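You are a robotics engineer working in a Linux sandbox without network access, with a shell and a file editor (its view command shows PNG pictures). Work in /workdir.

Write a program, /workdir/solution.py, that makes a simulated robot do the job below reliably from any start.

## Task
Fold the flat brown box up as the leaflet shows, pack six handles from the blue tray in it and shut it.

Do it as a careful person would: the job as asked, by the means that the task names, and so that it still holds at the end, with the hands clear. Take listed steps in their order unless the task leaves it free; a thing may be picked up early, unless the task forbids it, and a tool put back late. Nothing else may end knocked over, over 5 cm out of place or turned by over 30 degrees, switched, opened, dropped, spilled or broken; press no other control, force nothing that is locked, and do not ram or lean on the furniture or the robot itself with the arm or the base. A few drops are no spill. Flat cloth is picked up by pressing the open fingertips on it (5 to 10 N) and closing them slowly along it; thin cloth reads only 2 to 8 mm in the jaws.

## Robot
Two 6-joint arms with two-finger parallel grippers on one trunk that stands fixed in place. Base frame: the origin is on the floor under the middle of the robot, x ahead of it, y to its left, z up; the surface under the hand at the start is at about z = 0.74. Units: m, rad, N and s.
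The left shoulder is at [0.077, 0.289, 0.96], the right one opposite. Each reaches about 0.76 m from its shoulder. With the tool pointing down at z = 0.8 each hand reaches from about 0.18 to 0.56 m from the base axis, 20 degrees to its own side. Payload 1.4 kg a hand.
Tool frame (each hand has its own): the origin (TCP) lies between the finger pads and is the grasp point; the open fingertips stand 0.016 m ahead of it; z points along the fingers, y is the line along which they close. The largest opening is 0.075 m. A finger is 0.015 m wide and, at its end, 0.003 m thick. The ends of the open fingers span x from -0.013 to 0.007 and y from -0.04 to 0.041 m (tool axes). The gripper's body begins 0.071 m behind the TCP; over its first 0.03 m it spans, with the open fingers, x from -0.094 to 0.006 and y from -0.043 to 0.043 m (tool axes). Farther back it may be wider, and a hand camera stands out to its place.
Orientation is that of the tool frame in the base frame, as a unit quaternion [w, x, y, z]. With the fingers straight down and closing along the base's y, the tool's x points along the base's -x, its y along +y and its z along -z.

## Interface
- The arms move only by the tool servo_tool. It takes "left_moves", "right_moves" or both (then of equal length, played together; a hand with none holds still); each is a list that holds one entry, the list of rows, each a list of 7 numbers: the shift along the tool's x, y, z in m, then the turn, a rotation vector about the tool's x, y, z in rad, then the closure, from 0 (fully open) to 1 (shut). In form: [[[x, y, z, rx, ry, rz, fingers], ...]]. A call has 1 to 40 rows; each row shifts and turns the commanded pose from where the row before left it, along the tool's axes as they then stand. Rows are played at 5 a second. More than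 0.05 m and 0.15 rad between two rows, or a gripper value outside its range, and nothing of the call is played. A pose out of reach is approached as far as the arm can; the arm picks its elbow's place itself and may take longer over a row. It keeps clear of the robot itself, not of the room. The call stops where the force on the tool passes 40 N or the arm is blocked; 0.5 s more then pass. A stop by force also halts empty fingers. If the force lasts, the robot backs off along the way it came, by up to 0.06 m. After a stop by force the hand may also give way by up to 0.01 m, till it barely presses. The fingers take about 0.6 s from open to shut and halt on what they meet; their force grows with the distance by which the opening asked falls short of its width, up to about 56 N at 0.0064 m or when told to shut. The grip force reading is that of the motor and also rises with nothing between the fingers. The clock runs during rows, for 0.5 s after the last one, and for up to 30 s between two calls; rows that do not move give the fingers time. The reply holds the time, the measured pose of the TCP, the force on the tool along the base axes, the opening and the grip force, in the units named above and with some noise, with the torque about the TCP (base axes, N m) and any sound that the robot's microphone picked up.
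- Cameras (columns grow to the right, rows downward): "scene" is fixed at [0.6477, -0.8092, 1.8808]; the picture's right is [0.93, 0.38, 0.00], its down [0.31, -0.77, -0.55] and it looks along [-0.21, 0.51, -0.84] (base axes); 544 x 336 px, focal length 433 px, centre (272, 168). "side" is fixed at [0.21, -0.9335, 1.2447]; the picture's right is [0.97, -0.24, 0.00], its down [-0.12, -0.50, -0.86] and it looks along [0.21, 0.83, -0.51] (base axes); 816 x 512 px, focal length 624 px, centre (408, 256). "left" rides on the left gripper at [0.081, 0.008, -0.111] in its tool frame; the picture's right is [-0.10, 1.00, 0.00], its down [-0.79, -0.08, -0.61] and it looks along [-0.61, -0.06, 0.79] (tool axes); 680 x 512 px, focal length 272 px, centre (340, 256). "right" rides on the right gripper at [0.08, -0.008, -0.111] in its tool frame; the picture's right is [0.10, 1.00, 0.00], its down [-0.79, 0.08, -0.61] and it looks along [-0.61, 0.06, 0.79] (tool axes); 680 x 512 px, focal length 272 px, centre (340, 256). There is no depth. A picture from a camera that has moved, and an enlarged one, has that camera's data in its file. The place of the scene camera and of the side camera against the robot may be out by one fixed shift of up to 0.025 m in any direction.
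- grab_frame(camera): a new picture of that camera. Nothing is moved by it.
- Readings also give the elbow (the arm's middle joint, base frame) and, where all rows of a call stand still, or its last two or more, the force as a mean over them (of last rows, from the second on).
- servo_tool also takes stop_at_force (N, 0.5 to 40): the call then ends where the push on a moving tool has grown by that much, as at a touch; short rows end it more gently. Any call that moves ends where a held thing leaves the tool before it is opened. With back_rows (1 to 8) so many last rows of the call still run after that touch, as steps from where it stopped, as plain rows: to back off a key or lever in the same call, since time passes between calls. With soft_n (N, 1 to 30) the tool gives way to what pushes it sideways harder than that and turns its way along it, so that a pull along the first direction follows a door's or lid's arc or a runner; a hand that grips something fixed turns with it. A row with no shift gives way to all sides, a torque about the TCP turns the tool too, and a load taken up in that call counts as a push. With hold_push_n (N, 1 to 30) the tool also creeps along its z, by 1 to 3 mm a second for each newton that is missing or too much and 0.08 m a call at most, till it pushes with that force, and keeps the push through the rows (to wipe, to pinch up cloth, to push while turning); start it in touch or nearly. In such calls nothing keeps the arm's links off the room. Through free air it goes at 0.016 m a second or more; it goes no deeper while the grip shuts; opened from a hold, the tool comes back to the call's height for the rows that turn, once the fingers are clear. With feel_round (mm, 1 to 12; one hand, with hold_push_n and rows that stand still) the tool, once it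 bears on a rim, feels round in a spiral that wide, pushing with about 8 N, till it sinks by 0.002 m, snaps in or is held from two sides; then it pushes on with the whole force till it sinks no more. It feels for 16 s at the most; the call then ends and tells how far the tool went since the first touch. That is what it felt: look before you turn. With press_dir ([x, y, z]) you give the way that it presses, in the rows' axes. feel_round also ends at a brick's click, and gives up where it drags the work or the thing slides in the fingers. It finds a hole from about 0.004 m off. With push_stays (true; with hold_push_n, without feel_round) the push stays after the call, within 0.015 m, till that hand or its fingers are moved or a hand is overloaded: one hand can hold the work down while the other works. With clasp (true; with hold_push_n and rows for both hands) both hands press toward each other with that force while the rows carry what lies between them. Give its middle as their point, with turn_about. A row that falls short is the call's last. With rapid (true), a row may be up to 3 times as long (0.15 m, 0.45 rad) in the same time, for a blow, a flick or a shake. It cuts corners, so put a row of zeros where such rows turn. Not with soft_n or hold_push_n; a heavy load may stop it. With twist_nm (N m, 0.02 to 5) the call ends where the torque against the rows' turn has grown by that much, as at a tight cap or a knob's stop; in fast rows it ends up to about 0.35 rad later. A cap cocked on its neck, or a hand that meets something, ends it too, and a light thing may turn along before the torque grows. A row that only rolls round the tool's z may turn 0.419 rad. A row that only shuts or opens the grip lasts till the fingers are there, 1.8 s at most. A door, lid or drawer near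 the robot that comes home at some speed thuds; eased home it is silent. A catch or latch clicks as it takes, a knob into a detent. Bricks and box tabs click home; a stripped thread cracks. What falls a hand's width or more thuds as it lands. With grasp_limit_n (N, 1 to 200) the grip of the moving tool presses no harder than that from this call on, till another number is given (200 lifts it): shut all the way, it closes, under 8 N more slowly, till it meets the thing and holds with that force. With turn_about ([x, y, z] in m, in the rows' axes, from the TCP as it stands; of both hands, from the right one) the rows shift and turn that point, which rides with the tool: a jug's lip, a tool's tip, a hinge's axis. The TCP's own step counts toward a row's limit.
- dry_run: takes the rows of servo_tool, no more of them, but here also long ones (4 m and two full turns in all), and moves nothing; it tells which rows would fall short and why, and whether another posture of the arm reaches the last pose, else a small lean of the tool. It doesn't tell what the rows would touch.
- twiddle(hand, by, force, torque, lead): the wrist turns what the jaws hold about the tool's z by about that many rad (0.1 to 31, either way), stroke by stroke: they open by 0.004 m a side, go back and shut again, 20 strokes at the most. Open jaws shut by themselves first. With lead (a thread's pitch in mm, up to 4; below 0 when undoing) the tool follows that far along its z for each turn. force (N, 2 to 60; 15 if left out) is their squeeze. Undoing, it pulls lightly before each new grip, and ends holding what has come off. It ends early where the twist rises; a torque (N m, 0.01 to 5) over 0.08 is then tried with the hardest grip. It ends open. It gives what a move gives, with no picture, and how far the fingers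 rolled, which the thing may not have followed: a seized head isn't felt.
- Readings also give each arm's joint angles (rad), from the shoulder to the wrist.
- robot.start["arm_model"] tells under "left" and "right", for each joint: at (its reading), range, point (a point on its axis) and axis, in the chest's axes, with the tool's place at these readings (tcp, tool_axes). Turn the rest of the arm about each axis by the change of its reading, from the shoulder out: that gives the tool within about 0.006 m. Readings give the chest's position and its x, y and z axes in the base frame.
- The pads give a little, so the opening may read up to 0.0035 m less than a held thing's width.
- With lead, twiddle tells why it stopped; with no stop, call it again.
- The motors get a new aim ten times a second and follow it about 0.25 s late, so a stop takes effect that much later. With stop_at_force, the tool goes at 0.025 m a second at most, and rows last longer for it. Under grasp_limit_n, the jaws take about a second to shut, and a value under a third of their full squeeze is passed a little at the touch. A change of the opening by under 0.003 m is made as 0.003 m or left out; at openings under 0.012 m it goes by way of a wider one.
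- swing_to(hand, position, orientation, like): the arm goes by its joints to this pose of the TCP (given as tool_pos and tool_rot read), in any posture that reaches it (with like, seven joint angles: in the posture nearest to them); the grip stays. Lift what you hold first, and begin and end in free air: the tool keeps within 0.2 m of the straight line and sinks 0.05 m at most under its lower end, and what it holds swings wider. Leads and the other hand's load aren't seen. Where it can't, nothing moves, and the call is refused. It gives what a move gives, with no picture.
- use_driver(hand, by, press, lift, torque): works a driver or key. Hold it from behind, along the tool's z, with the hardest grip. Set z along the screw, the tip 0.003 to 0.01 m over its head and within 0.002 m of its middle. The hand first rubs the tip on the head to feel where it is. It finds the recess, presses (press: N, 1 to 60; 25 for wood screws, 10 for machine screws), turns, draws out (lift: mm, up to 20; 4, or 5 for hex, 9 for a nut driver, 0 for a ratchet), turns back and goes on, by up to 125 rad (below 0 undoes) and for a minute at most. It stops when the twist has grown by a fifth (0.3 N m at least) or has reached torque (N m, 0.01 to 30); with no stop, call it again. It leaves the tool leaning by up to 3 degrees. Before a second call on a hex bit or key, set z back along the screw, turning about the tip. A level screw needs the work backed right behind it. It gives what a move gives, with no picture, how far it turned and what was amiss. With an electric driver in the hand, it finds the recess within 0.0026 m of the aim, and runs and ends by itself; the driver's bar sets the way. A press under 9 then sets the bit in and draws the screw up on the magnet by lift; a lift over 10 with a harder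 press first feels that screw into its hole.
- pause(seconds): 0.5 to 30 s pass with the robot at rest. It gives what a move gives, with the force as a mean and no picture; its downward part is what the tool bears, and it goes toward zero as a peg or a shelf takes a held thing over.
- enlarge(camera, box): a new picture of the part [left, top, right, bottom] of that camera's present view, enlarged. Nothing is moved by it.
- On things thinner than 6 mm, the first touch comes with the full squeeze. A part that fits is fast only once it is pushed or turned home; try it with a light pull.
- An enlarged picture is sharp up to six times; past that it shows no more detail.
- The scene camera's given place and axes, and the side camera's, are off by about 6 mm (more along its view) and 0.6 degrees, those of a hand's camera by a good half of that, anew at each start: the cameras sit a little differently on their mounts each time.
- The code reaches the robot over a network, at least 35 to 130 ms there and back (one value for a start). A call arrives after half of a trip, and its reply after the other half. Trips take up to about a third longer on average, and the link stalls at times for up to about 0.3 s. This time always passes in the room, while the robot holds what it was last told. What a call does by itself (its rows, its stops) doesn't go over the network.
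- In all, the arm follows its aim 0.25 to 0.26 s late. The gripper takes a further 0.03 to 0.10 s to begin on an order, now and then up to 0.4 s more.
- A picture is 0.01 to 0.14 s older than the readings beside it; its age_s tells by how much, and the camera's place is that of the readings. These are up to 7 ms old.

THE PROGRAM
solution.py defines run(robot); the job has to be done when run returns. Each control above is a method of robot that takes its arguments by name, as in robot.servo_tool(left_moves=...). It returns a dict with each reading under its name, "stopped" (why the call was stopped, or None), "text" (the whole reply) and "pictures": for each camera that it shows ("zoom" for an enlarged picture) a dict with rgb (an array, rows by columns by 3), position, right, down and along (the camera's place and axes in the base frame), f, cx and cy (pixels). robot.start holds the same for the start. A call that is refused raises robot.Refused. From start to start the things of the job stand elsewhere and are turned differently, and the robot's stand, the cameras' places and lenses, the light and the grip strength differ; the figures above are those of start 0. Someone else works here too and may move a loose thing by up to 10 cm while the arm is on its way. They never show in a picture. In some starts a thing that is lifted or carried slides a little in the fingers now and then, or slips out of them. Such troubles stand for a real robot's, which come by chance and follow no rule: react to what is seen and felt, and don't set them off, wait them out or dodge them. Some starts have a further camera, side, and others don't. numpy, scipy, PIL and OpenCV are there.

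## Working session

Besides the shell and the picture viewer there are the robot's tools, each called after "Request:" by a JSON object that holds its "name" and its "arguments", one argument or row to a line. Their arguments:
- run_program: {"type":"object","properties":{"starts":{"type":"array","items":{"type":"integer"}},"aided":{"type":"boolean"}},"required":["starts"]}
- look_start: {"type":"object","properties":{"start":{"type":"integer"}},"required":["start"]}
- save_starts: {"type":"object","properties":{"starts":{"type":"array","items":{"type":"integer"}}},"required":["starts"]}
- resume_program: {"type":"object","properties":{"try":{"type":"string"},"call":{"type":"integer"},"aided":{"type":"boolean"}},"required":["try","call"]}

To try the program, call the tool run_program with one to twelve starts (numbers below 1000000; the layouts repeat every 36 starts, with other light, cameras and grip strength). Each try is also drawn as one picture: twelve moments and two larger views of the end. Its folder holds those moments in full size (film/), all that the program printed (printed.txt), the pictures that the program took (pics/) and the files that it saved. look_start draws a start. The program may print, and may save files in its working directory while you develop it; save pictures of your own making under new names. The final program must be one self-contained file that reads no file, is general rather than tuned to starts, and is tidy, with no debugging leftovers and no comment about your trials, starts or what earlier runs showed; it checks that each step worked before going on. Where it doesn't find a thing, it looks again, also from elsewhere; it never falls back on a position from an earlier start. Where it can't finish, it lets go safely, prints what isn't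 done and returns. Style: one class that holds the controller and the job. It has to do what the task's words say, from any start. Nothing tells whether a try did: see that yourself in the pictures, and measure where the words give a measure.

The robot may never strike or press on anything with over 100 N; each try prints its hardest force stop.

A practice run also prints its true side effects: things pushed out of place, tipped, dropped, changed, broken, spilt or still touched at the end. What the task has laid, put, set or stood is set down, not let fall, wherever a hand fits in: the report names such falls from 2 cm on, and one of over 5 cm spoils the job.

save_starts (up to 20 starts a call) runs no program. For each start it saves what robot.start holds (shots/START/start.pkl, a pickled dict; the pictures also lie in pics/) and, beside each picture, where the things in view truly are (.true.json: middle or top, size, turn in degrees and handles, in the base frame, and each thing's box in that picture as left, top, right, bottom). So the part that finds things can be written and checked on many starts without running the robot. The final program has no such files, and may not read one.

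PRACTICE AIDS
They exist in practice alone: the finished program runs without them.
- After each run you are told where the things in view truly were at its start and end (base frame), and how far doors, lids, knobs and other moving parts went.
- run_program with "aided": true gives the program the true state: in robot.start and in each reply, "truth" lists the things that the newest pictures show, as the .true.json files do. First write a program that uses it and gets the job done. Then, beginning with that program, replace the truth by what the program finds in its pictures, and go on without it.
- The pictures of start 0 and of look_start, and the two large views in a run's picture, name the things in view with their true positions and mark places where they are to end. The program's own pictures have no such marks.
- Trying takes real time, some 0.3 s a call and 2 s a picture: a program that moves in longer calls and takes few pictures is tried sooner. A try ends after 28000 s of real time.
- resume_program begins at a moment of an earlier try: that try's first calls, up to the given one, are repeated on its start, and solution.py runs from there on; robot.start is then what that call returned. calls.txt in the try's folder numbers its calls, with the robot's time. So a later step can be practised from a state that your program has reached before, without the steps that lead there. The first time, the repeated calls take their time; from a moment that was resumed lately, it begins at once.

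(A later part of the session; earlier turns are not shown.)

```bash
cd /workdir && cat src/a_geo.py
```

```text
"""Folds a flat mailer box, packs the six handles from the blue tray into it and shuts it.

Lengths are in metres and hinge angles in degrees, except where a name or a docstring says millimetres.
The box frame has its origin on the table under the middle of the base, u toward the side wall that is
farther from the robot, v toward the front wall and z up.
"""
import collections
import itertools
import re

import cv2
import numpy as np
from scipy.ndimage import map_coordinates
from scipy.spatial.distance import cdist
from scipy.spatial.transform import Rotation

A, inv, norm, rad, deg = np.array, np.linalg.inv, np.linalg.norm, np.radians, np.degrees
TABLE = 0.74
UP = A([0, 0, 1.0])


# ---------------------------------------------------------------- geometry

def mm(*values):
    return A(values, float) / 1000


def unit(vector):
    return A(vector, float) / norm(vector)


def rot(vector):
    return Rotation.from_rotvec(A(vector, float)).as_matrix()


def rotvec(R):
    return Rotation.from_matrix(R).as_rotvec()


def pose(point=(0, 0, 0), R=np.eye(3)):
    T = np.eye(4)
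    T[:3, :3], T[:3, 3] = R, point
    return T


def move(T, points):
    return A(points) @ T[:3, :3].T + T[:3, 3]


def turn_about(point, vector):
    R = rot(vector)
    return pose(point - R @ point, R)


def axes(z, x):
    z = unit(z)
    x = unit(A(x, float) - np.dot(x, z) * z)
    return np.c_[x, np.cross(z, x), z]


def raised(T, millimetres):
    return pose(UP * millimetres / 1000) @ T


def difference(T, T0):
    """The shift and the turn that lead from T0 to T, in the axes that both are given in."""
    return np.r_[T[:3, 3] - T0[:3, 3], rotvec(T[:3, :3] @ T0[:3, :3].T)]


def nudged(T, change):
    return pose(T[:3, 3] + change[:3], rot(change[3:]) @ T[:3, :3])


def place_pose(place):
    return pose([place[0], place[1], TABLE], rot(UP * place[2]))


# ---------------------------------------------------------------- the arms

HANDS = ('left', 'right')
SHOULDER = {'left': A([0.06, 0.3, 0.96]), 'right': A([0.06, -0.3, 0.96])}
UPPER_ARM, FOREARM, FOREARM_BEND = 0.264, 0.2523, 0.2405
WRIST_RANGE = A([1.536, 1.536, 2.059])
STIFFNESS = A([80, 80, 80, 10, 10, 10.0])
TIP = pose([0, 0, 0.016])
PLATE_CORNER = A([0.18, 0.45, 0.845])


def forward(hand, q):
    """The TCP's pose for the six joint angles."""
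    out, across = A([np.cos(q[0]), np.sin(q[0]), 0]), A([-np.sin(q[0]), np.cos(q[0]), 0])
    way = lambda pitch: np.sin(pitch) * out + np.cos(pitch) * UP
    link = way(q[1] + q[2] + q[3])
    wrist = SHOULDER[hand] + 0.02 * out + UPPER_ARM * way(q[1]) + FOREARM * way(q[1] + q[2] - FOREARM_BEND) + 0.074 * link
    z = np.cos(q[4]) * link + np.sin(q[4]) * across
    x = rot(z * q[5]) @ np.cross(across, link)
    return pose(wrist + 0.1665 * z + 0.044 * x, np.c_[x, np.cross(z, x), z])


def joint_angles(hand, T):
    """The joint angles for one or many poses of the TCP, the room left to the limits and the slack in the arm."""
    x, z = T[..., :3, 0], T[..., :3, 2]
    wrist = T[..., :3, 3] - 0.1665 * z - 0.044 * x - SHOULDER[hand]
    heading = np.arctan2(wrist[..., 1], wrist[..., 0])
    out = np.stack([np.cos(heading), np.sin(heading), 0 * heading], -1)
    dot = lambda a, b: np.sum(a * b, -1)
    pitch = np.arctan2(dot(z, out), z[..., 2]) % (2 * np.pi)
    ahead, above = dot(wrist, out) - 0.02 - 0.074 * np.sin(pitch), wrist[..., 2] - 0.074 * np.cos(pitch)
    span = np.hypot(ahead, above)
    bend = np.arccos(np.clip((span ** 2 - UPPER_ARM ** 2 - FOREARM ** 2) / (2 * UPPER_ARM * FOREARM), -1, 1))
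    lift = np.arctan2(ahead, above) - np.arctan2(FOREARM * np.sin(bend), UPPER_ARM + FOREARM * np.cos(bend))
    level = np.cos(pitch)[..., None] * out - np.sin(pitch)[..., None] * UP
    q = np.stack([heading, lift, bend + FOREARM_BEND, pitch - lift - bend - FOREARM_BEND,
                  np.arcsin(np.clip(dot(z, np.cross(UP, out)), -1, 1)), np.arctan2(dot(np.cross(level, x), z), dot(level, x))], -1)
    slack = UPPER_ARM + FOREARM - span
    return q, np.minimum.reduce([(WRIST_RANGE - abs(q[..., 3:])).min(-1), 3.05 - q[..., 2], 8 * slack]), slack


def posture(hand, T):
    """The joint angles for a pose of the TCP, with the joints' places and the Jacobian there."""
    q, room, slack = joint_angles(hand, T)
    out, across = A([np.cos(q[0]), np.sin(q[0]), 0]), A([-np.sin(q[0]), np.cos(q[0]), 0])
    way = lambda pitch: np.sin(pitch) * out + np.cos(pitch) * UP
    shoulder, link = SHOULDER[hand] + 0.02 * out, way(q[1:4].sum())
    wrist = move(T, [-0.044, 0, -0.1665])
    joints = A([SHOULDER[hand], shoulder, shoulder + UPPER_ARM * way(q[1]), wrist - 0.074 * link, wrist, wrist])
    shafts = A([UP, across, across, across, np.cross(link, across), T[:3, 2]])
    return dict(q=q, J=np.c_[np.cross(shafts, T[:3, 3] - joints), shafts].T, joints=joints, room=float(room), slack=slack)


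def eased(hand, T):
    """The pose, leant toward the shoulder about the TCP as far as the arm needs to reach it."""
    for _ in range(30):
        arm = posture(hand, T)
        if arm['slack'] > 0.012:
            break
        T = turn_about(T[:3, 3], -rad(1.5) * arm['J'][3:, 1]) @ T
    return T


# An arm's errors: the offsets of its six joint readings, and a shift of the whole arm.
JOINT_OFFSET = rad([0, -1.7, 2.3, 0, 0, 0])
JOINT_SPREAD = rad([0.5, 0.5, 0.5, 2.5, 2.5, 2.5])
SAG, SAG_LEVER = A([0, 0.09, -0.03, 0.09, 0.09, 0]), A([0, 0.33, 0.2, 0.03, 0, 0])
FINGER_SET = pose(mm(-1.1, -0.3, 0.7))


def sag(T, J):
    """How far each joint bends under the hand's weight, beyond what is usual."""
    weight = np.r_[-UP, np.cross(UP, T[:3, :3] @ [-0.04, 0, -0.1])]
    return SAG * (J.T @ weight - SAG_LEVER)


def true_tool(hand, reading, errors):
    """Where the TCP is when it is read at this pose."""
    arm = posture(hand, reading)
    return pose(errors[6:]) @ forward(hand, arm['q'] + errors[:6] + sag(reading, arm['J'])) @ FINGER_SET


HAND_BALLS = A([
    (0, 0, 8, 7), (-4, 0, -8, 11), (-14, 0, -2, 6), (-22, 0, -14, 8), (-8, 0, -28, 17), (-32, 0, -32, 11),
    (-12, 0, -50, 25), (-45, 0, -50, 22),
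    (-78, 0, -52, 17), (-12, 25, -75, 20), (-12, -25, -75, 20), (-45, 25, -75, 20), (-45, -25, -75, 20),
    (-78, 25, -78, 20), (-78, -25, -78, 20), (-44, 0, -110, 34), (-44, 0, -145, 34), (-44, 0, -178, 34),
    (20, 0, -118, 10), (50, 0, -115, 10), (80, 0, -111, 20)]) / 1000
ARM_MARGIN = np.repeat(mm(-3, 4, -5, 12), (15, 3, 3, 13))[:, None] * [0, 0, 0, 1]


def arm_balls(hand, T):
    """Balls (x, y, z, radius) that cover the hand and its arm."""
    arm = posture(hand, T)
    _, shoulder, elbow, knuckle, wrist, _ = arm['joints']
    shaft, back = arm['J'][3:, 4], np.cross(unit(knuckle - elbow), arm['J'][3:, 3])
    balls = [[*(wrist + 0.05 * shaft), 0.035], [*(knuckle + 0.045 * shaft + 0.02 * unit(wrist - knuckle)), 0.03],
             [*knuckle, 0.04]]
    balls += [[*(elbow + (knuckle - elbow) * t + back * 0.058 * (1 - t)), 0.035] for t in np.linspace(0, 0.85, 6)]
    balls += [[*(shoulder + (elbow - shoulder) * t), 0.042] for t in np.linspace(0.4, 1, 4)]
    return np.vstack([np.c_[move(T, HAND_BALLS[:, :3]), HAND_BALLS[:, 3]], balls])


def clearance(balls, others):
    balls, others = balls.reshape(-1, 4), others.reshape(-1, 4)
    return float(((cdist(balls[:, :3], others[:, :3]) - others[:, 3]).min(1, initial=1) - balls[:, 3]).min())


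def arm_clearance(balls, others):
    """How far two arms stay from where the robot would stop them."""
    return clearance(balls + ARM_MARGIN, others + ARM_MARGIN)


def body_clearance(balls):
    """How far an arm stays from the plate that it stands on, and, but for its fingers, from the table."""
    plate = norm(np.maximum(balls[..., :3] * [1, -1, 1] - PLATE_CORNER, 0), axis=-1) - balls[..., 3]
    return float(min(plate.min(), (balls[..., 7:, 2] - balls[..., 7:, 3]).min() - TABLE))


def yielded(tip, force):
    """Roughly where the command lies while the fingertips push with this force."""
    wrist = move(tip, [-0.044, 0, -0.21])
    return pose(A(force) * [0.001, 0.001, 0.003]) @ turn_about(wrist, np.cross(tip[:3, 3] - wrist, force) / STIFFNESS[3]) @ tip
```

```bash
cd /workdir && cat src/c_ctl.py
```

```text
# ---------------------------------------------------------------- the controller and the job

ERRORS = {'left': slice(0, 9), 'right': slice(9, 18)}
PARK = {'left': pose([0.27, 0.27, 0.96], axes(-UP, [-1, 0, 0])), 'right': pose([0.27, -0.33, 0.96], axes(-UP, [-1, 0, 0]))}
LOCAL_SPREAD = np.r_[[0.0008] * 3, [rad(0.35)] * 3]
TRAVEL_HEIGHT = TABLE + 0.11
MAP_STEP = 0.005
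MAP = np.stack(np.meshgrid(np.arange(0.15, 0.8, MAP_STEP), np.arange(-0.7, 0.4, MAP_STEP), TABLE, indexing='ij'), -1)[:, :, 0]
LEAST_ROOM = {'left': 0.22, 'right': 0.15}
FULL_WIDTH = 75
MOST_GIVE = 0.125  # a command that lies much farther from the tool counts as a blocked arm
EARS = ['far front ear', 'far back ear', 'near back ear', 'near front ear']
FRONT = ['front', 'rim', 'inner', 'far front ear', 'near front ear']
# Where a tab is pinched (on the flat blank, mm), and the way that the fingers point there.
PINCHES = {'far front ear': ((108.5, 111), (-1, 0)), 'near front ear': ((-108.5, 111), (1, 0)),
           'far back ear': ((108.5, -111), (-1, 0)), 'near back ear': ((-108.5, -111), (1, 0)),
           'far wing': ((110, -231), (0, 1)), 'near wing': ((-110, -231), (0, 1)), 'flap': ((0, -284), (0, 1))}
# Rolling the inner wall over: the inner fingertip's x and z, the roll, the outer one's x, and the push inward and down.
ROLL_OVER = ((-15, 73, -36, 18, 5, 3), (-22, 69, -36, 18, 4.5, 4), (-26, 63, -35, 16, 4, 5.5), (-29, 56, -33, 12, 3.5, 6.5),
             (-31, 48, -29, 8, 3, 8), (-31, 40, -22, 5, 3, 8.5), (-31, 32, -15, 4, 3, 8.5), (-30, 25, -8, 3, 3, 8),
             (-28, 18, -2, 2, 3, 7), (-26, 16, 0, 2, 4, 5))
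SLOTS = [(u, v) for u in (35, -35) for v in (-39, 35, -2)]

# The ways in which a hand may do a step: for each option its tip poses and its cost. The hand is meant to touch the
# handled panels, has to clear the others in its first poses (all, if checked is None) and pushes with about this force.
Reach = collections.namedtuple('Reach', 'hand options poses cost handled checked force', defaults=((), None, (0, 0, 0)))
Choice = collections.namedtuple('Choice', 'worth option balls room free')


class Unfinished(Exception):
    """A step that could not be done."""


class Lost(Exception):
    """The box is not where or how it was thought to be, or a hand met something."""


class BoxPacker:
    """Moves the arms, keeps track of the box and does the job step by step."""

    def __init__(self, robot):
        self.robot, self.reading = robot, robot.start
        self.command = {hand: self.measured(hand) for hand in HANDS}
        self.width = {hand: FULL_WIDTH for hand in HANDS}
        self.trim = {hand: np.zeros(6) for hand in HANDS}
        self.local = {hand: np.zeros(6) for hand in HANDS}
        self.angles = {name: 0.0 for name in HINGES}
        self.extra = {hand: np.zeros(3) for hand in HANDS}
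        self.mount, self.grasp = {}, {}
        self.state = self.cover = self.free = self.table_edge = None

    # ------------------------------------------------------------ what is known

    def start_estimate(self, place, spread):
        """Sets up the estimate: each arm's errors, which nearly cancel at the work, and the box's place."""
        self.state, self.cover = np.r_[np.zeros(18), place], np.diag(np.r_[np.zeros(18), spread] ** 2)
        work = pose([place[0], place[1], TABLE + 0.02], axes(-UP, [-1, 0, 0]))
        for hand, part in ERRORS.items():
            site = work if hand == 'right' else pose([0, 0.15, 0]) @ work
            self.state[part][:6] = JOINT_OFFSET
            spread = np.diag(np.r_[JOINT_SPREAD, [0.004 if hand == 'right' else 0.012] * 3])
            spread[6:, :6] = -posture(hand, site)['J'][:3] * JOINT_SPREAD
            self.state[part][6:] = -posture(hand, site)['J'][:3] @ JOINT_OFFSET
            self.cover[part, part] = spread @ spread.T

    @property
    def B(self):
        return place_pose(self.state[-3:])

    def doubt(self, shift, turn):
        """The box may have moved by about so many millimetres and degrees."""
        self.cover[-3:, -3:] += np.diag([shift / 1000, shift / 1000, rad(turn)]) ** 2

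    def measured(self, hand):
        w, x, y, z = self.reading[hand + '_tool_rot']
        return pose(self.reading[hand + '_tool_pos'], Rotation.from_quat([x, y, z, w]).as_matrix())

    def gap(self, hand):
        return self.reading[hand + '_finger_gap'] * 1000

    def tool(self, hand):
        return nudged(true_tool(hand, self.measured(hand), self.state[ERRORS[hand]]), self.local[hand])

    def tip(self, hand):
        """The pose of the point between the fingertips, in the box frame."""
        return inv(self.B) @ self.tool(hand) @ TIP

    # ------------------------------------------------------------ moving

    def aim(self, hand, tip, force=(0, 0, 0), at=None):
        """The command that puts the fingertips at tip and lets them push there, or at another point (box frame)."""
        B, errors = self.B, self.state[ERRORS[hand]]
        T = pose(-errors[6:]) @ nudged(B @ tip @ inv(TIP), -self.local[hand]) @ inv(FINGER_SET)
        arm, force = posture(hand, T), B[:3, :3] @ force
        lever = move(B, tip[:3, 3] if at is None else at) - (B @ tip @ inv(TIP))[:3, 3]
        give = arm['J'].T @ np.r_[force, np.cross(lever, force)] / STIFFNESS
        give /= max(1, norm(arm['J'][:3] @ give) / MOST_GIVE)
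        return forward(hand, arm['q'] - errors[:6] - sag(T, arm['J']) + self.trim[hand] + give)

    def play(self, hand, path, **options):
        """Plays (command, width in millimetres) pairs, with rows put in between as needed."""
        rows, commands, last = [], [], self.command[hand]
        for target, width in path:
            step = difference(target, last)
            count = int(max(norm(step[:3]) / 0.047, norm(step[3:]) / 0.147)) + 1
            for k in range(1, count + 1):
                commands.append(nudged(last, step * k / count))
                row = difference(inv(([self.command[hand]] + commands)[-2]) @ commands[-1], np.eye(4))
                rows.append([*map(float, row), float(np.clip(1 - width / FULL_WIDTH, 0, 1))])
            last, self.width[hand] = target, width
        for k in range(0, len(rows), 40):
            self.reading = self.robot.servo_tool(**{hand + '_moves': [rows[k:k + 40]]}, **options)
            stopped, start, end = self.reading['stopped'], self.command[hand], commands[k:k + 40][-1]
            self.command[hand] = self.measured(hand) if stopped else end
            if stopped and ('force' in stopped or 'blocked' in stopped):
                raise Lost(stopped)
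            if stopped:
                return
            for shift, turn in re.findall(r'short by ([\d.]+) m and ([\d.]+) rad', self.reading['text']):
                if float(shift) > 0.006 or float(turn) > 0.06:
                    way = difference(start, end)
                    self.command[hand] = nudged(end, way * min(1, float(shift) / (norm(way[:3]) + 1e-6)))
                    raise Lost('out of reach')

    def go(self, hand, *commands, width=None, rest=0, **options):
        width = self.width[hand] if width is None else width
        self.play(hand, [(T, width) for T in commands + commands[-1:] * rest], **options)

    def grip(self, hand, width, **options):
        self.go(hand, self.command[hand], width=width, **options)

    def wait(self, seconds):
        self.reading = self.robot.pause(seconds=seconds)

    def glide(self, hand, target):
        """Commands that slow down on the way to the target."""
        return [nudged(self.command[hand], difference(target, self.command[hand]) * share) for share in (0.45, 0.72, 0.88, 0.96, 1)]

    def travel(self, hand, target, width=None, height=TRAVEL_HEIGHT):
        """Goes through free air to a command: up, across by the joints, and down."""
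        lag = difference(self.measured(hand), self.command[hand])
        if norm(lag[3:]) > rad(1.5) or norm(lag[:3]) > 0.02:
            self.command[hand] = self.measured(hand)
        other, card, ways = HANDS[hand == 'left'], self.raised_card(), []
        others = A([arm_balls(other, T) for T in (self.measured(other), self.command[other])])
        for rise in (0, 0.04, 0.08, 0.13):
            lifted = lambda T: eased(hand, raised(T, max(0.0, height + rise - T[2, 3]) * 1000))
            q0, q1 = posture(hand, lifted(self.command[hand]))['q'], posture(hand, lifted(target))['q']
            count = int(max(abs(q1 - q0).max() / 0.11, norm(target[:3, 3] - self.command[hand][:3, 3]) / 0.04)) + 1
            across = [lifted(forward(hand, q0 + (q1 - q0) * k / count)) for k in range(count + 1)]
            balls = A([arm_balls(hand, T) for T in across])
            ways.append((min(0.012, clearance(balls, card), arm_clearance(balls, others)) - rise / 100, across))
            if ways[-1][0] > 0.01:
                break
        free, across = max(ways, key=lambda way: way[0])
        if free < 0.004:
            self.note('tight', None, hand, round(free * 1000))
        self.go(hand, *across, target, width=width, rest=1)

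    def approach(self, hand, tip, width, height=TRAVEL_HEIGHT):
        self.trim[hand], self.extra[hand] = np.zeros(6), np.zeros(3)
        self.travel(hand, self.aim(hand, inv(self.B) @ eased(hand, self.B @ tip @ inv(TIP)) @ TIP), width, height)

    def settle(self, hand, tip):
        """Goes to a pose in free air and takes out what the joints' friction leaves of the way."""
        self.go(hand, *self.glide(hand, self.aim(hand, tip)))
        for _ in range(2):
            miss = difference(tip, self.tip(hand))
            if norm(miss[:2]) < 0.0012 and abs(miss[2]) < 0.003 and norm(miss[3:]) < rad(0.6):
                break
            wanted = posture(hand, self.aim(hand, tip))['q'] - self.trim[hand]
            self.trim[hand] += np.clip(0.7 * (wanted - posture(hand, self.measured(hand))['q']), -0.05, 0.05)
            self.go(hand, self.aim(hand, tip), rest=1)

    def follow(self, hand, tip, at, width, force, limit=4, **options):
        """One step against springy card: pushes at a point, and learns how much more force the next step needs."""
        self.play(hand, [(self.aim(hand, tip, force + self.extra[hand], at), width)] * 2, **options)
        T = self.B @ tip @ inv(TIP)
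        J = posture(hand, T)['J']
        J = self.B[:3, :3].T @ (J[:3] + np.cross(J[3:].T, move(self.B, at) - T[:3, 3]).T)
        miss = at - move(self.tip(hand) @ inv(tip), at)
        self.note('follow', hand, np.round(force + self.extra[hand], 1), np.round(miss * 1000))
        extra = 0.8 * self.extra[hand] + 0.6 * np.linalg.solve(J / STIFFNESS @ J.T, miss)
        self.extra[hand] = extra * min(1, limit / norm(extra))
        return miss

    def lift_off(self, hand, height):
        """Takes a pressing hand straight up from where it really is."""
        tip = self.tip(hand)
        self.go(hand, self.aim(hand, raised(tip, 6)), eased(hand, self.aim(hand, raised(tip, height))), rest=1)

    def park(self, hand):
        if norm(difference(self.command[hand], PARK[hand])) > 0.01:
            self.travel(hand, PARK[hand], FULL_WIDTH)

    # ------------------------------------------------------------ planning

    def card(self, without=()):
        """Points along the card's edges as it is folded now (box frame)."""
        panels = panel_poses(np.eye(4), self.angles)
        return np.vstack([move(panels[name], EDGE_POINT[EDGE_PANEL == k]) for k, name in enumerate(NAMES)
                          if name not in without or name == 'base'])

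    def raised_card(self, without=()):
        """Balls along the edges of the card that stands up."""
        if self.state is None:
            return np.zeros((0, 4))
        card = move(self.B, self.card(without))
        return np.c_[card, np.full(len(card), CARD / 2)][card[:, 2] > TABLE + 0.012]

    def rate(self, reach, within):
        """The options that are worth nearly as much as the best, by the room they leave to joint limits and card."""
        card, rated, choices = self.raised_card(reach.handled), [], []
        for option in reach.options:
            tips = A(reach.poses(option))
            room = joint_angles(reach.hand, self.B @ tips @ inv(TIP))[1].min()
            rated.append((min(room, 0.25) + min(room - 0.08, 0) * 5 - reach.cost(option), option, tips, room))
        for worth, option, tips, room in sorted(rated, key=lambda entry: -entry[0]):
            if choices and worth < max(choice.worth for choice in choices) - within:
                break
            balls = A([arm_balls(reach.hand, self.B @ tip @ inv(TIP)) for tip in [*tips, *[yielded(tip, reach.force) for tip in tips]]])
            free = min(clearance(balls[:len(tips)][:reach.checked], card), body_clearance(balls[:len(tips)]))
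            choices.append(Choice(worth + min(free - 0.008, 0) * 25, option, balls, room, free))
        return sorted(choices, key=lambda choice: -choice.worth)

    def choose(self, reach):
        best = self.rate(reach, 0)[0]
        self.note('choose', reach.hand, best.option, 'room %.2f free %.0f' % (best.room, best.free * 1000))
        return best.option

    def choose_both(self, first, second, cost=lambda one, two: 0):
        """The best options for two hands that work together and have to keep clear of each other."""
        pairs = [(one.worth + two.worth - cost(one.option, two.option), one, two)
                 for one, two in itertools.product(self.rate(first, 0.4), self.rate(second, 0.4))]
        best = (-np.inf,)
        for worth, one, two in sorted(pairs, key=lambda pair: -pair[0]):
            if worth > best[0]:
                free = arm_clearance(one.balls, two.balls)
                best = max(best, (worth + min(free - 0.006, 0) * 25, one, two, free), key=lambda pair: pair[0])
        for reach, choice in zip((first, second), best[1:]):
            self.note('choose', reach.hand, choice.option, 'room %.2f free %.0f' % (choice.room, min(choice.free, best[3]) * 1000))
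        return best[1].option, best[2].option

    def arrange(self, needs, later=(), bearing=(), swept=()):
        """Moves the box if the arms would not reach the work on it, or if it has too little table under or around it.

        The points in bearing will be pressed on, and those in swept must be free for a finger (mm).
        """
        def ease(reach, places):
            tools = A([reach.poses(option) for option in reach.options]) @ inv(TIP)
            return joint_angles(reach.hand, A([place_pose(p) for p in places])[:, None, None] @ tools)[1].min(2).max(1)

        def spread(points, places):
            turned = (points[:, 0] + 1j * points[:, 1]) * np.exp(1j * places[:, 2:]) + places[:, :1] + 1j * places[:, 1:2]
            return np.stack([turned.real, turned.imag])

        def gaps(points, places):
            return map_coordinates(self.free, (spread(points, places) - MAP[0, 0, :2, None, None]) / MAP_STEP, order=1).min(1)

        here, card = self.state[None, -3:].copy(), self.card()[::2]
        outline, bearing = card[card[:, 2] < 0.04, :2], A([(-40, 70), (-40, -120), *bearing]) / 1000
        wanted = np.vstack([outline, A(swept).reshape(-1, 2) / 1000])
        borne = lambda places: spread(bearing, places)[0].min(1) - self.table_edge
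        served = min(ease(reach, here)[0] - LEAST_ROOM[reach.hand] for reach in needs)
        if swept:
            self.survey()
        if served > 0 and borne(here)[0] > 0 and here[0, 0] > 0.345 and (not swept or gaps(wanted[-len(swept):], here)[0] > 0.008):
            return
        if not swept:
            self.survey()
        turns = rad(np.arange(-20, 21, 5)) if self.standing_sides() else here[:, 2]
        places = A(list(itertools.product(np.arange(0.36, 0.53, 0.01), np.arange(-0.3, -0.01, 0.01), turns)))
        places = places[(borne(places) > 0.004) & (gaps(wanted, places) > 0.013)]
        for share in (0.15, 0.3, 0.5, 0.75):
            places = places[gaps(outline, here + (places - here) * share) > min(0.01, gaps(outline, here)[0] - 0.003)]
        if not len(places):
            return self.note('arrange', None, 'no place')
        now = np.minimum.reduce([ease(reach, places) for reach in needs])
        worth = 3 * np.minimum(now, 0.27) - norm((places - here) * [0.5, 0.5, 0.05], axis=1)
        for reach in later:
            worth += 0.5 * np.clip(ease(reach, places), 0, 0.22)
        place = places[worth.argmax()]
        self.note('arrange', None, np.round(here[0] * [1000, 1000, 57.3]), '%.2f ->' % served, np.round(place * [1000, 1000, 57.3]), '%.2f' % now[worth.argmax()])
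        if norm((place - here[0]) * [1, 1, 0.15]) > 0.009:
            self.carry(place)

    def note(self, *words):
        pass

    # ------------------------------------------------------------ looking

    def picture(self, hand):
        view = prepare(self.robot.grab_frame(camera=hand)['pictures'][hand])
        if hand not in self.mount:
            self.mount[hand], _ = fit_mount(view, inv(self.measured(hand)) @ camera_pose(view), self.gap(hand) / 1000)
        return view

    def camera(self, hand, state):
        """The pose of a hand's camera for a state that begins with the tool's passing error."""
        return nudged(true_tool(hand, self.measured(hand), state[6:][ERRORS[hand]]), state[:6]) @ self.mount[hand]

    def fit(self, hand, view, place, angles, free, reaches):
        state, cover = np.r_[np.zeros(6), self.state[:-3], place], np.diag(np.r_[LOCAL_SPREAD ** 2, np.zeros(21)])
        cover[6:, 6:] = self.cover
        return fit_box(view, lambda x: self.camera(hand, x), state, cover, angles, free, reaches)

    def accept(self, hand, found):
        self.local[hand], self.state = found['state'][:6], found['state'][6:]
        self.cover, self.angles = found['cover'][6:, 6:], found['angles']


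    def overlook(self, hand, x, y, pitch):
        """A picture from high above, and the camera's pose."""
        self.travel(hand, eased(hand, pose([x, y, TABLE + 0.22], rot([0, -rad(pitch), 0]) @ axes(-UP, [-1, 0, 0]))), FULL_WIDTH)
        return self.picture(hand), self.camera(hand, np.r_[np.zeros(6), self.state])

    def survey(self):
        """Maps how far each spot of the table is from the things that stand on it, and finds the table's near edge."""
        seen = {key: np.zeros(MAP.shape[:2], bool) for key in ('brown', 'blue', 'wood')}
        base = move(self.B, mm(*itertools.product((-60, -30, 0, 30, 60), (-50, -25, 0, 25), (3,))))
        self.park('left')
        for hand, x, y, pitch in (('right', 0.42, -0.38, 22), ('right', 0.32, -0.22, 0), ('right', 0.42, -0.2, 22), ('left', 0.40, 0.08, 12)):
            view, C = self.overlook(hand, x, y, pitch)
            card = pixels(view, C, base)
            card = sample(view['warmth'], card)[sample(view['brown'], card, 0, 0) > 0]
            view['wood'] = view['warmth'] > (0.85 * np.median(card) if len(card) > 5 else np.inf)
            for key in seen:
                seen[key] |= sample(view[key], pixels(view, C, MAP), 0, 0) > 0
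        self.park('left')
        xs, ys = MAP[:, 0, 0], MAP[0, :, 1]
        if self.table_edge is None:
            self.table_edge = min(xs[np.argmax(seen['wood'][:, (ys > -0.45) & (ys < 0.05)].mean(1) > 0.7)], self.state[-3] - 0.12)
        free = cv2.morphologyEx(seen['brown'].astype(np.uint8), cv2.MORPH_CLOSE, np.ones((3, 3))) | (MAP[..., 0] < self.table_edge + 0.03)
        free = (free & ~seen['blue']).astype(np.uint8)
        self.free = (cv2.distanceTransform(free, cv2.DIST_L2, 5) - cv2.distanceTransform(1 - free, cv2.DIST_L2, 5)) * MAP_STEP
        self.note('survey', None, round(self.table_edge, 3))

    def calibrate(self):
        """Looks at the blank from several sides, which tells each arm's errors."""
        for hand, views in (('right', (((0, 0, 130), -UP, [-1, 0, 0]), ((0, -30, 100), [0.3, 0, -1], [0, -1, 0]),
                                       ((0, -30, 100), [0, 0.3, -1], [-0.3, 1, 0]))),
                            ('left', (((0, 110, 110), [0, -0.4, -1], [-1, 0, 0]), ((0, 130, 100), [0, -0.5, -1], [-0.3, 1, 0])))):
            for point, z, x in views:
                self.approach(hand, pose(mm(*point), axes(z, x)), FULL_WIDTH)
                self.look(hand, rough=True)
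            self.park(hand)
```

```bash
cd /workdir && sed -n 1,290p src/d_job.py
```

```text
    # ------------------------------------------------------------ where the fingers go

    @staticmethod
    def crease(name, along=0.0):
        """A frame on the table under a panel's crease, with x pointing out over the panel."""
        panel = PANELS[name]
        return pose(panel['point'] * [1, 1, 0], rot(UP * panel['way'])) @ pose(mm(0, along, 0))

    def fingers_at(self, name, stance, x, z, roll, width=0):
        """Puts the inner fingertip at (x, z) in a crease's frame, and the outer one roll degrees above it.

        A stance is a place along the crease, the side that the hand faces and its lean along the crease.
        Gives the tip pose, the inner fingertip's place and the opening.
        """
        (along, side, lean), R = stance, rot([0, -rad(roll), 0])
        crease = self.crease(name, along)
        middle = mm(x, 0, z + 6 * abs(np.sin(rad(lean)))) + R @ mm(width / 2, 0, 0)
        return crease @ pose(middle, R @ rot([rad(lean), 0, 0]) @ axes(-UP, [0, side, 0])), move(crease, mm(x, 0, z)), width

    def reach(self, hand, name, spots, leans, keys, **more):
        """The stances at a crease in which a hand may go through the keys (x, z, roll and perhaps the opening)."""
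        return Reach(hand, list(itertools.product(spots, (1, -1), leans)),
                     lambda stance: [self.fingers_at(name, stance, *key)[0] for key in keys],
                     lambda stance: abs(stance[2]) / 150 + abs(stance[0] - spots[0]) / 1000,
                     **dict(dict(handled=[NAMES[k] for k in carried_by(name)]), **more))

    def press_on(self, hand, tip, force):
        """Comes down slowly on something from just above it, and pushes with a force (box frame)."""
        force, height = A(force, float), (self.tip(hand)[2, 3] - tip[2, 3]) * 1000
        first = force * min(1, 9 / norm(force))
        self.go(hand, *[self.aim(hand, raised(tip, z)) for z in (10, 6, 3, 0, -3, -6) if z < height],
                *[self.aim(hand, tip, first * share) for share in (0.6, 1, 1)])
        if norm(force) > 9:
            self.go(hand, self.aim(hand, tip, (first + force) / 2), self.aim(hand, tip, force), rest=1)

    # ------------------------------------------------------------ holding and moving the box

    def pin_reach(self, spots, force):
        def tip(option):
            spot, lean, heading = option
            R = axes([-np.tan(rad(lean[0])), -np.tan(rad(lean[1])), -1], [np.cos(rad(heading)), np.sin(rad(heading)), 0])
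            return pose(mm(*spot, 2.8 + 6 * abs(R[2, 0]) + 2.6 * abs(R[2, 1])), R)

        return Reach('left', list(itertools.product(spots, ((0, 20), (0, 33), (-18, 30), (-10, 40)), (90, 135, 180, 225))),
                     lambda option: [tip(option), raised(tip(option), 45)], lambda option: norm(option[1]) / 300, force=force)

    def pin(self, reach, option):
        """Holds the box down with the left hand's shut fingertips."""
        tip = reach.poses(option)[0]
        self.approach('left', raised(tip, 45), 0)
        self.settle('left', raised(tip, 14))
        self.press_on('left', tip, reach.force)
        self.note('pinned', 'left')

    def unpin(self):
        self.lift_off('left', 60)
        self.park('left')
        self.doubt(3, 1.5)

    def standing_sides(self):
        return [name for name in ('far side', 'near side') if self.angles[name] > 70]

    def hold_reach(self, hand, walls, spots, leans, places=(), force=(0, 0, 0)):
        def tip(option):
            angle, middle = self.angles[option[0]], -3.4 if option[0] == 'front' else 0
            return self.fingers_at(option[0], option[1:], middle + 21 * np.cos(rad(angle)), 21, angle - 90)[0]

        return Reach(hand, list(itertools.product(walls, spots, (1, -1), leans)),
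                     lambda option: [tip(option), raised(tip(option), 45)]
                     + [inv(self.B) @ place_pose(place) @ tip(option) for place in places],
                     lambda option: abs(option[3]) / 200 + abs(option[1] - spots[0]) / 500,
                     FRONT if 'front' in walls else walls, 2, force)

    def hold(self, reach, option):
        """Takes a wall between the fingers."""
        hand = reach.hand
        self.approach(hand, raised(reach.poses(option)[0], 55), 36)
        self.look(hand, [option[0]])
        self.settle(hand, reach.poses(option)[0])
        self.grip(hand, 0, grasp_limit_n=50)
        self.note('hold', hand)
        if not 1 < self.gap(hand) < 12:
            raise Lost('no wall between the fingers')
        self.angles[option[0]] = 90
        self.grasp[hand] = reach.poses(option)[0]
        self.go(hand, self.aim(hand, self.grasp[hand]), rest=1)

    def let_go(self, hand):
        self.go(hand, self.aim(hand, self.tip(hand)))
        self.grip(hand, 30)
        self.lift_off(hand, 55)
        self.grasp.pop(hand, None)
        self.doubt(3, 1.5)

    def carry(self, place):
        """Draws the box over the table to another place: by a side wall, or else under a fingertip."""
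        start, walls = self.state[-3:].copy(), self.standing_sides()
        count = int(norm((place - start) * [1, 1, 0.2]) / 0.01) + 1
        along = lambda tip: [inv(self.B) @ place_pose(start + (place - start) * k / count) @ tip for k in range(count + 1)]
        if walls:
            reach = self.hold_reach('right', walls, (0, 20, -20), (0, -8, 8), [place])
            self.hold(reach, self.choose(reach))
            self.go('right', *[self.aim('right', tip) for tip in along(self.grasp['right'])], rest=1)
            self.state[-3:] = place
            self.settle('right', self.grasp['right'])
            self.let_go('right')
        else:
            at = lambda pitch: pose(mm(0, -20, 2.8 + pitch / 10), rot([0, -rad(pitch), 0]) @ axes(-UP, [-1, 0, 0]))
            tips = along(at(self.choose(Reach('right', (0, 12, 24, 36), lambda pitch: along(at(pitch)), lambda pitch: pitch / 200))))
            force = 8 * (0.4 * unit(tips[-1][:3, 3] - tips[0][:3, 3]) - UP)
            self.approach('right', raised(tips[0], 50), 0)
            self.look('right')
            self.settle('right', raised(tips[0], 14))
            self.press_on('right', tips[0], [0, 0, -8])
            self.go('right', *[self.aim('right', tip, force) for tip in tips])
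            for _ in range(2):
                self.follow('right', tips[-1], tips[-1][:3, 3], 0, force, 2)
            self.lift_off('right', 70)
            self.state[-3:] = place
        self.doubt(6, 3)
        self.look('right', rough=True)
        self.note('off', 'right', 'carried', np.round(self.state[-3:] * [1000, 1000, 57.3]))

    # ------------------------------------------------------------ the side walls

    def side_reaches(self, name):
        """Nipping a side wall up, pushing it over, and holding the blank down meanwhile."""
        k = np.sign(PANELS[name]['point'][0])
        return [self.reach('right', name, (0, 25, -25), (0, -10, 10), ((-20, 40, -2, 75), (-20, 3, 26, 66))),
                self.reach('right', name, (0, 20, -20, 40 * k), (0, -10, 10, -20, 20),
                           ((53, 0, -4, -64), (20, 38, -2, -40), (-32, 14, 0, -40)), force=(-6 * k, 0, -6)),
                self.pin_reach(list(itertools.product((0, -20 * k, -45 * k, -30), (40, 60, 85, 115))), (2.5 * k, 0, -18))]

    def nip_side(self, name, reach):
        """One finger stands on the base, the other one grips the flat wall's edge, and a roll of the hand bends it up."""
        def press(width, roll, force=19.5):
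            tip, at, _ = self.fingers_at(name, stance, -20, 2.8, roll, width)
            return self.aim('right', tip, self.crease(name)[:3, :3] @ [-force / 14, 0, -force], at + (tip[:3, 3] - at) * 0.8 * (roll < 0))

        stance, hover = self.choose(reach), lambda z: self.fingers_at(name, stance, -20, z, -2.2, FULL_WIDTH)[0]
        self.approach('right', hover(40), FULL_WIDTH)
        self.look('right', [name])
        self.settle('right', hover(12))
        self.go('right', *[self.aim('right', hover(z)) for z in (9, 6, 3, 0, -3, -5)], *[press(FULL_WIDTH, -2.2, force) for force in (7, 13, 19.5)], rest=1)
        self.note('planted', 'right', name)
        self.go('right', press(68, -2.2), width=60, rest=1, grasp_limit_n=17)
        self.note('shut', 'right', name)
        self.play('right', [(press(68 - roll / 8, roll), 60) for roll in (5, 12, 19, 25, 29)]
                  + [(press(70, roll, force), 70) for roll, force in ((26, 17), (14, 12), (6, 6))])
        self.go('right', self.aim('right', hover(20)), self.aim('right', hover(40)), width=FULL_WIDTH, rest=1)
        self.doubt(3, 1.5)
        self.look('right', [name])
        self.note('off', 'right', 'nipped')

    def fold_side(self, name, later):
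        """The left hand holds the blank down, while a right finger lifts a side wall by its edge and folds it right over."""
        nipping, pushing, pinning = self.side_reaches(name)
        self.arrange([nipping, pushing, pinning], later)
        if self.angles[name] < 7:
            return self.nip_side(name, nipping)
        crease = self.crease(name)[:3, :3]
        stance, spot = self.choose_both(pushing, pinning, lambda stance, spot: (spot[0][1] - stance[0] * crease[1, 1]) / 400)
        finger = lambda x, z, roll=-4, width=64: self.fingers_at(name, stance, x, z, roll, -width)[:2]
        push = lambda x, z, inward, up: self.aim('right', finger(x, z)[0], crease @ [-inward, 0, up], finger(x, z)[1])
        edge = lambda angle, below: (48 * np.cos(rad(angle)), max(0, 48 * np.sin(rad(angle)) - below))
        self.approach('right', finger(edge(self.angles[name], 0)[0] + 6, edge(self.angles[name], -25)[1])[0], 64)
        self.pin(pinning, spot)
        self.look('right', [name])
        angle = self.angles[name]
        x, z = edge(angle, 12)
        self.settle('right', finger(x + 5, z + 9)[0])
        self.go('right', *[push(x + 5, z + rise, 0, 0) for rise in (5, 2, -1)], push(x + 4, z, 0, -3 * (z == 0)))
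        if angle < 45:
            self.go('right', *[push(x, z, inward, -2.5 * (z == 0)) for inward in (2, 4, 5.5, 5.5)],
                    *[push(*edge(a, 48 * np.sin(rad(angle)) - z), 5.5, 1) for a in np.linspace(angle, 55, 6)[1:]])
            self.note('st', 'right', 'lifted')
            self.angles[name] = 65
            self.doubt(3, 1.5)
            self.look('right', [name])
            if self.angles[name] < 35:
                raise Lost('the wall has not come up')
        for a, below, inward in ((62, 8, 4), (76, 11, 4.5), (90, 12, 5)):
            if a > self.angles[name]:
                self.follow('right', *finger(*edge(a, below), -2, 40), 40, crease @ [-inward, 0, 0])
        for a, force in ((105, 4.8), (120, 5.5), (133, 7), (143, 9), (144, 9.5)):
            self.follow('right', *finger(*behind((37,), (a,), 0, -100), 0, 40), 40, crease @ A([-np.sin(rad(a)), 0, np.cos(rad(a))]) * force, 3)
        self.note('st', 'right', 'over')
        self.wait(4)
        self.go('right', *[self.aim('right', finger(*behind((39,), (a,), 0, -100), 0, 40)[0], [0, 0, -force])
                           for a, force in ((140, 4), (130, 2), (115, 0), (95, 0), (72, 0))])
        self.lift_off('right', 55)
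        self.unpin()
        self.angles[name] = 82
        self.look('right', [name])
        self.note('off', 'right', name)

    # ------------------------------------------------------------ the ears, the wings and the flap

    def pinch(self, name, side, lean, angle, **angles):
        """The tip pose that pinches a tab which is folded to this angle."""
        point, way = PINCHES[name]
        M = panel_poses(np.eye(4), dict(self.angles, **angles, **{name: angle}))[name]
        return M @ pose(mm(*point, 1.4), axes([*way, 0], side * np.cross([*way, 0], UP)) @ rot([0, rad(lean), 0]))

    def twist_reach(self, name, starts, ends, **angles):
        """The ways to pinch a tab at one of the start angles and turn it to one of the end angles."""
        def poses(option):
            tips = [self.pinch(name, *option[:2], angle, **angles) for angle in np.linspace(*option[2:], 5)]
            return [tips[0] @ pose(mm(0, 0, -45))] + tips

        return Reach('right', list(itertools.product((1, -1), (0, -12, 12, -24, 24), starts, ends)), poses,
                     lambda option: abs(option[1]) / 150 + (option[2] - starts[0]) / 120 + (ends[0] - option[3]) / 60,
                     NAMES if name in EARS else [NAMES[k] for k in carried_by('lid')], force=(0, 0, -12 * (name in EARS)))

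    def twist(self, name, twisting, pinning, rest, **held):
        """The left hand holds the box down, while the right one pinches a tab and turns it past where it is to rest."""
        (side, lean, start, end), spot = self.choose_both(twisting, pinning)
        hinges = PANELS[name]['chain']
        at = lambda angle, **angles: self.pinch(name, side, lean, angle, **angles)
        self.approach('right', at(start) @ pose(mm(0, 0, -55)), 36)
        self.pin(pinning, spot)
        self.look('right', hinges)
        self.settle('right', at(start) @ pose(mm(0, 0, -30)))
        self.settle('right', at(start))
        self.grip('right', 0, grasp_limit_n=40)
        self.note('pinch', 'right', name)
        if self.gap('right') > 1:
            bent = lambda angle: {hinge: np.interp(angle, [start, start + 40], [self.angles[hinge], held[hinge]]) for hinge in held}
            turn = lambda a, b, step: [self.aim('right', at(angle, **bent(angle)), twisting.force) for angle in np.r_[a:b:step, b]]
            self.go('right', *turn(start, end, 7.5))
            self.wait(5)
            self.note('over', 'right', name)
            self.angles[name] = min(rest, 0.64 * (end - 13))
            self.go('right', *turn(end, max(self.angles[name], start), -8), self.aim('right', at(max(self.angles[name], start))), rest=1)
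        self.grip('right', 25)
        self.go('right', *[self.aim('right', self.tip('right') @ pose(mm(0, 0, -back))) for back in (6, 25)],
                eased('right', self.aim('right', self.tip('right') @ pose(mm(0, 0, -55)))), rest=1)
        self.unpin()
        self.look('right', hinges)
        self.note('off', 'right', name)

    def ear_reaches(self, name):
        return [self.twist_reach(name, [self.angles[name]], [157], **{PANELS[name]['parent']: 88}),
                self.pin_reach(((0, 160), (-55, 160), (55, 160)), (0, 0, -12))]

    def fold_ear(self, name, later):
        self.arrange(self.ear_reaches(name), later, [PANELS[name]['point'][:2] * [800, 1000]])
        self.twist(name, *self.ear_reaches(name), 90, **{PANELS[name]['parent']: 88})

    def wing_reaches(self, name):
        """A wing turns farther than the wrist, so it may take two goes."""
        return [self.twist_reach(name, [0], [85], back=38, lid=10), self.twist_reach(name, [68], [157], back=38, lid=10),
                self.pin_reach(((0, 15), (-30, 15), (30, 15)), (0, 0, -14))]

    def fold_wing(self, name, later):
        first, second, pinning = self.wing_reaches(name)
        self.arrange([first, second, pinning] if self.angles[name] < 35 else [second, pinning], later)
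        starts = self.angles[name] + A([0, 10, 20, 30])
        self.twist(name, self.twist_reach(name, starts, [157, *range(145, int(starts[-1]) + 40, -10)]), pinning, 90)

    def flap_reaches(self):
        return [self.twist_reach('flap', [self.angles['flap']], [100], back=30, lid=3), self.wing_reaches('far wing')[2]]

    def fold_flap(self, later):
        self.arrange(self.flap_reaches(), later)
        self.twist('flap', *self.flap_reaches(), 55, back=self.angles['back'] - 8, lid=self.angles['lid'] - 7)

    # ------------------------------------------------------------ the front wall

    def front_reaches(self, keys, leans, **more):
        return [self.reach('left', 'front', (10,), leans, keys, **more),
                self.hold_reach('right', ('near side', 'far side'), (0, 25, -25), (0, -8, 8), force=(0, 0, -19))]

    def push_front(self, stance, front, rim, inner, short, roll, force):
        """One step with the shut fingers behind the inner wall."""
        total = rad(front + rim + inner)
        place = self.fingers_at('front', stance, *behind((48.2, 6.8, 45), (front, rim, inner), short, roll), roll)
        self.follow('left', *place, force * A([0, -np.sin(total), np.cos(total)]))

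    def raise_front(self, later):
        """The right hand tips the box, so that the left one gets under the front wall and can stand it up."""
        pushing, holding = self.front_reaches(((115, 8, -42), (87, 7, -42), (0, 73, -36)), (0, -12, 12), checked=1)
        self.arrange([pushing, holding], later, swept=[(u, 200) for u in (-30, -10, 10)])
        stance, wall = self.choose_both(pushing, holding)
        at = lambda x, z, roll=-42: self.fingers_at('front', stance, x, z, roll)[0]
        self.hold(holding, wall)
        self.approach('left', raised(at(115, 8), 40), 0)
        self.look('left')
        self.settle('left', at(115, 8))
```

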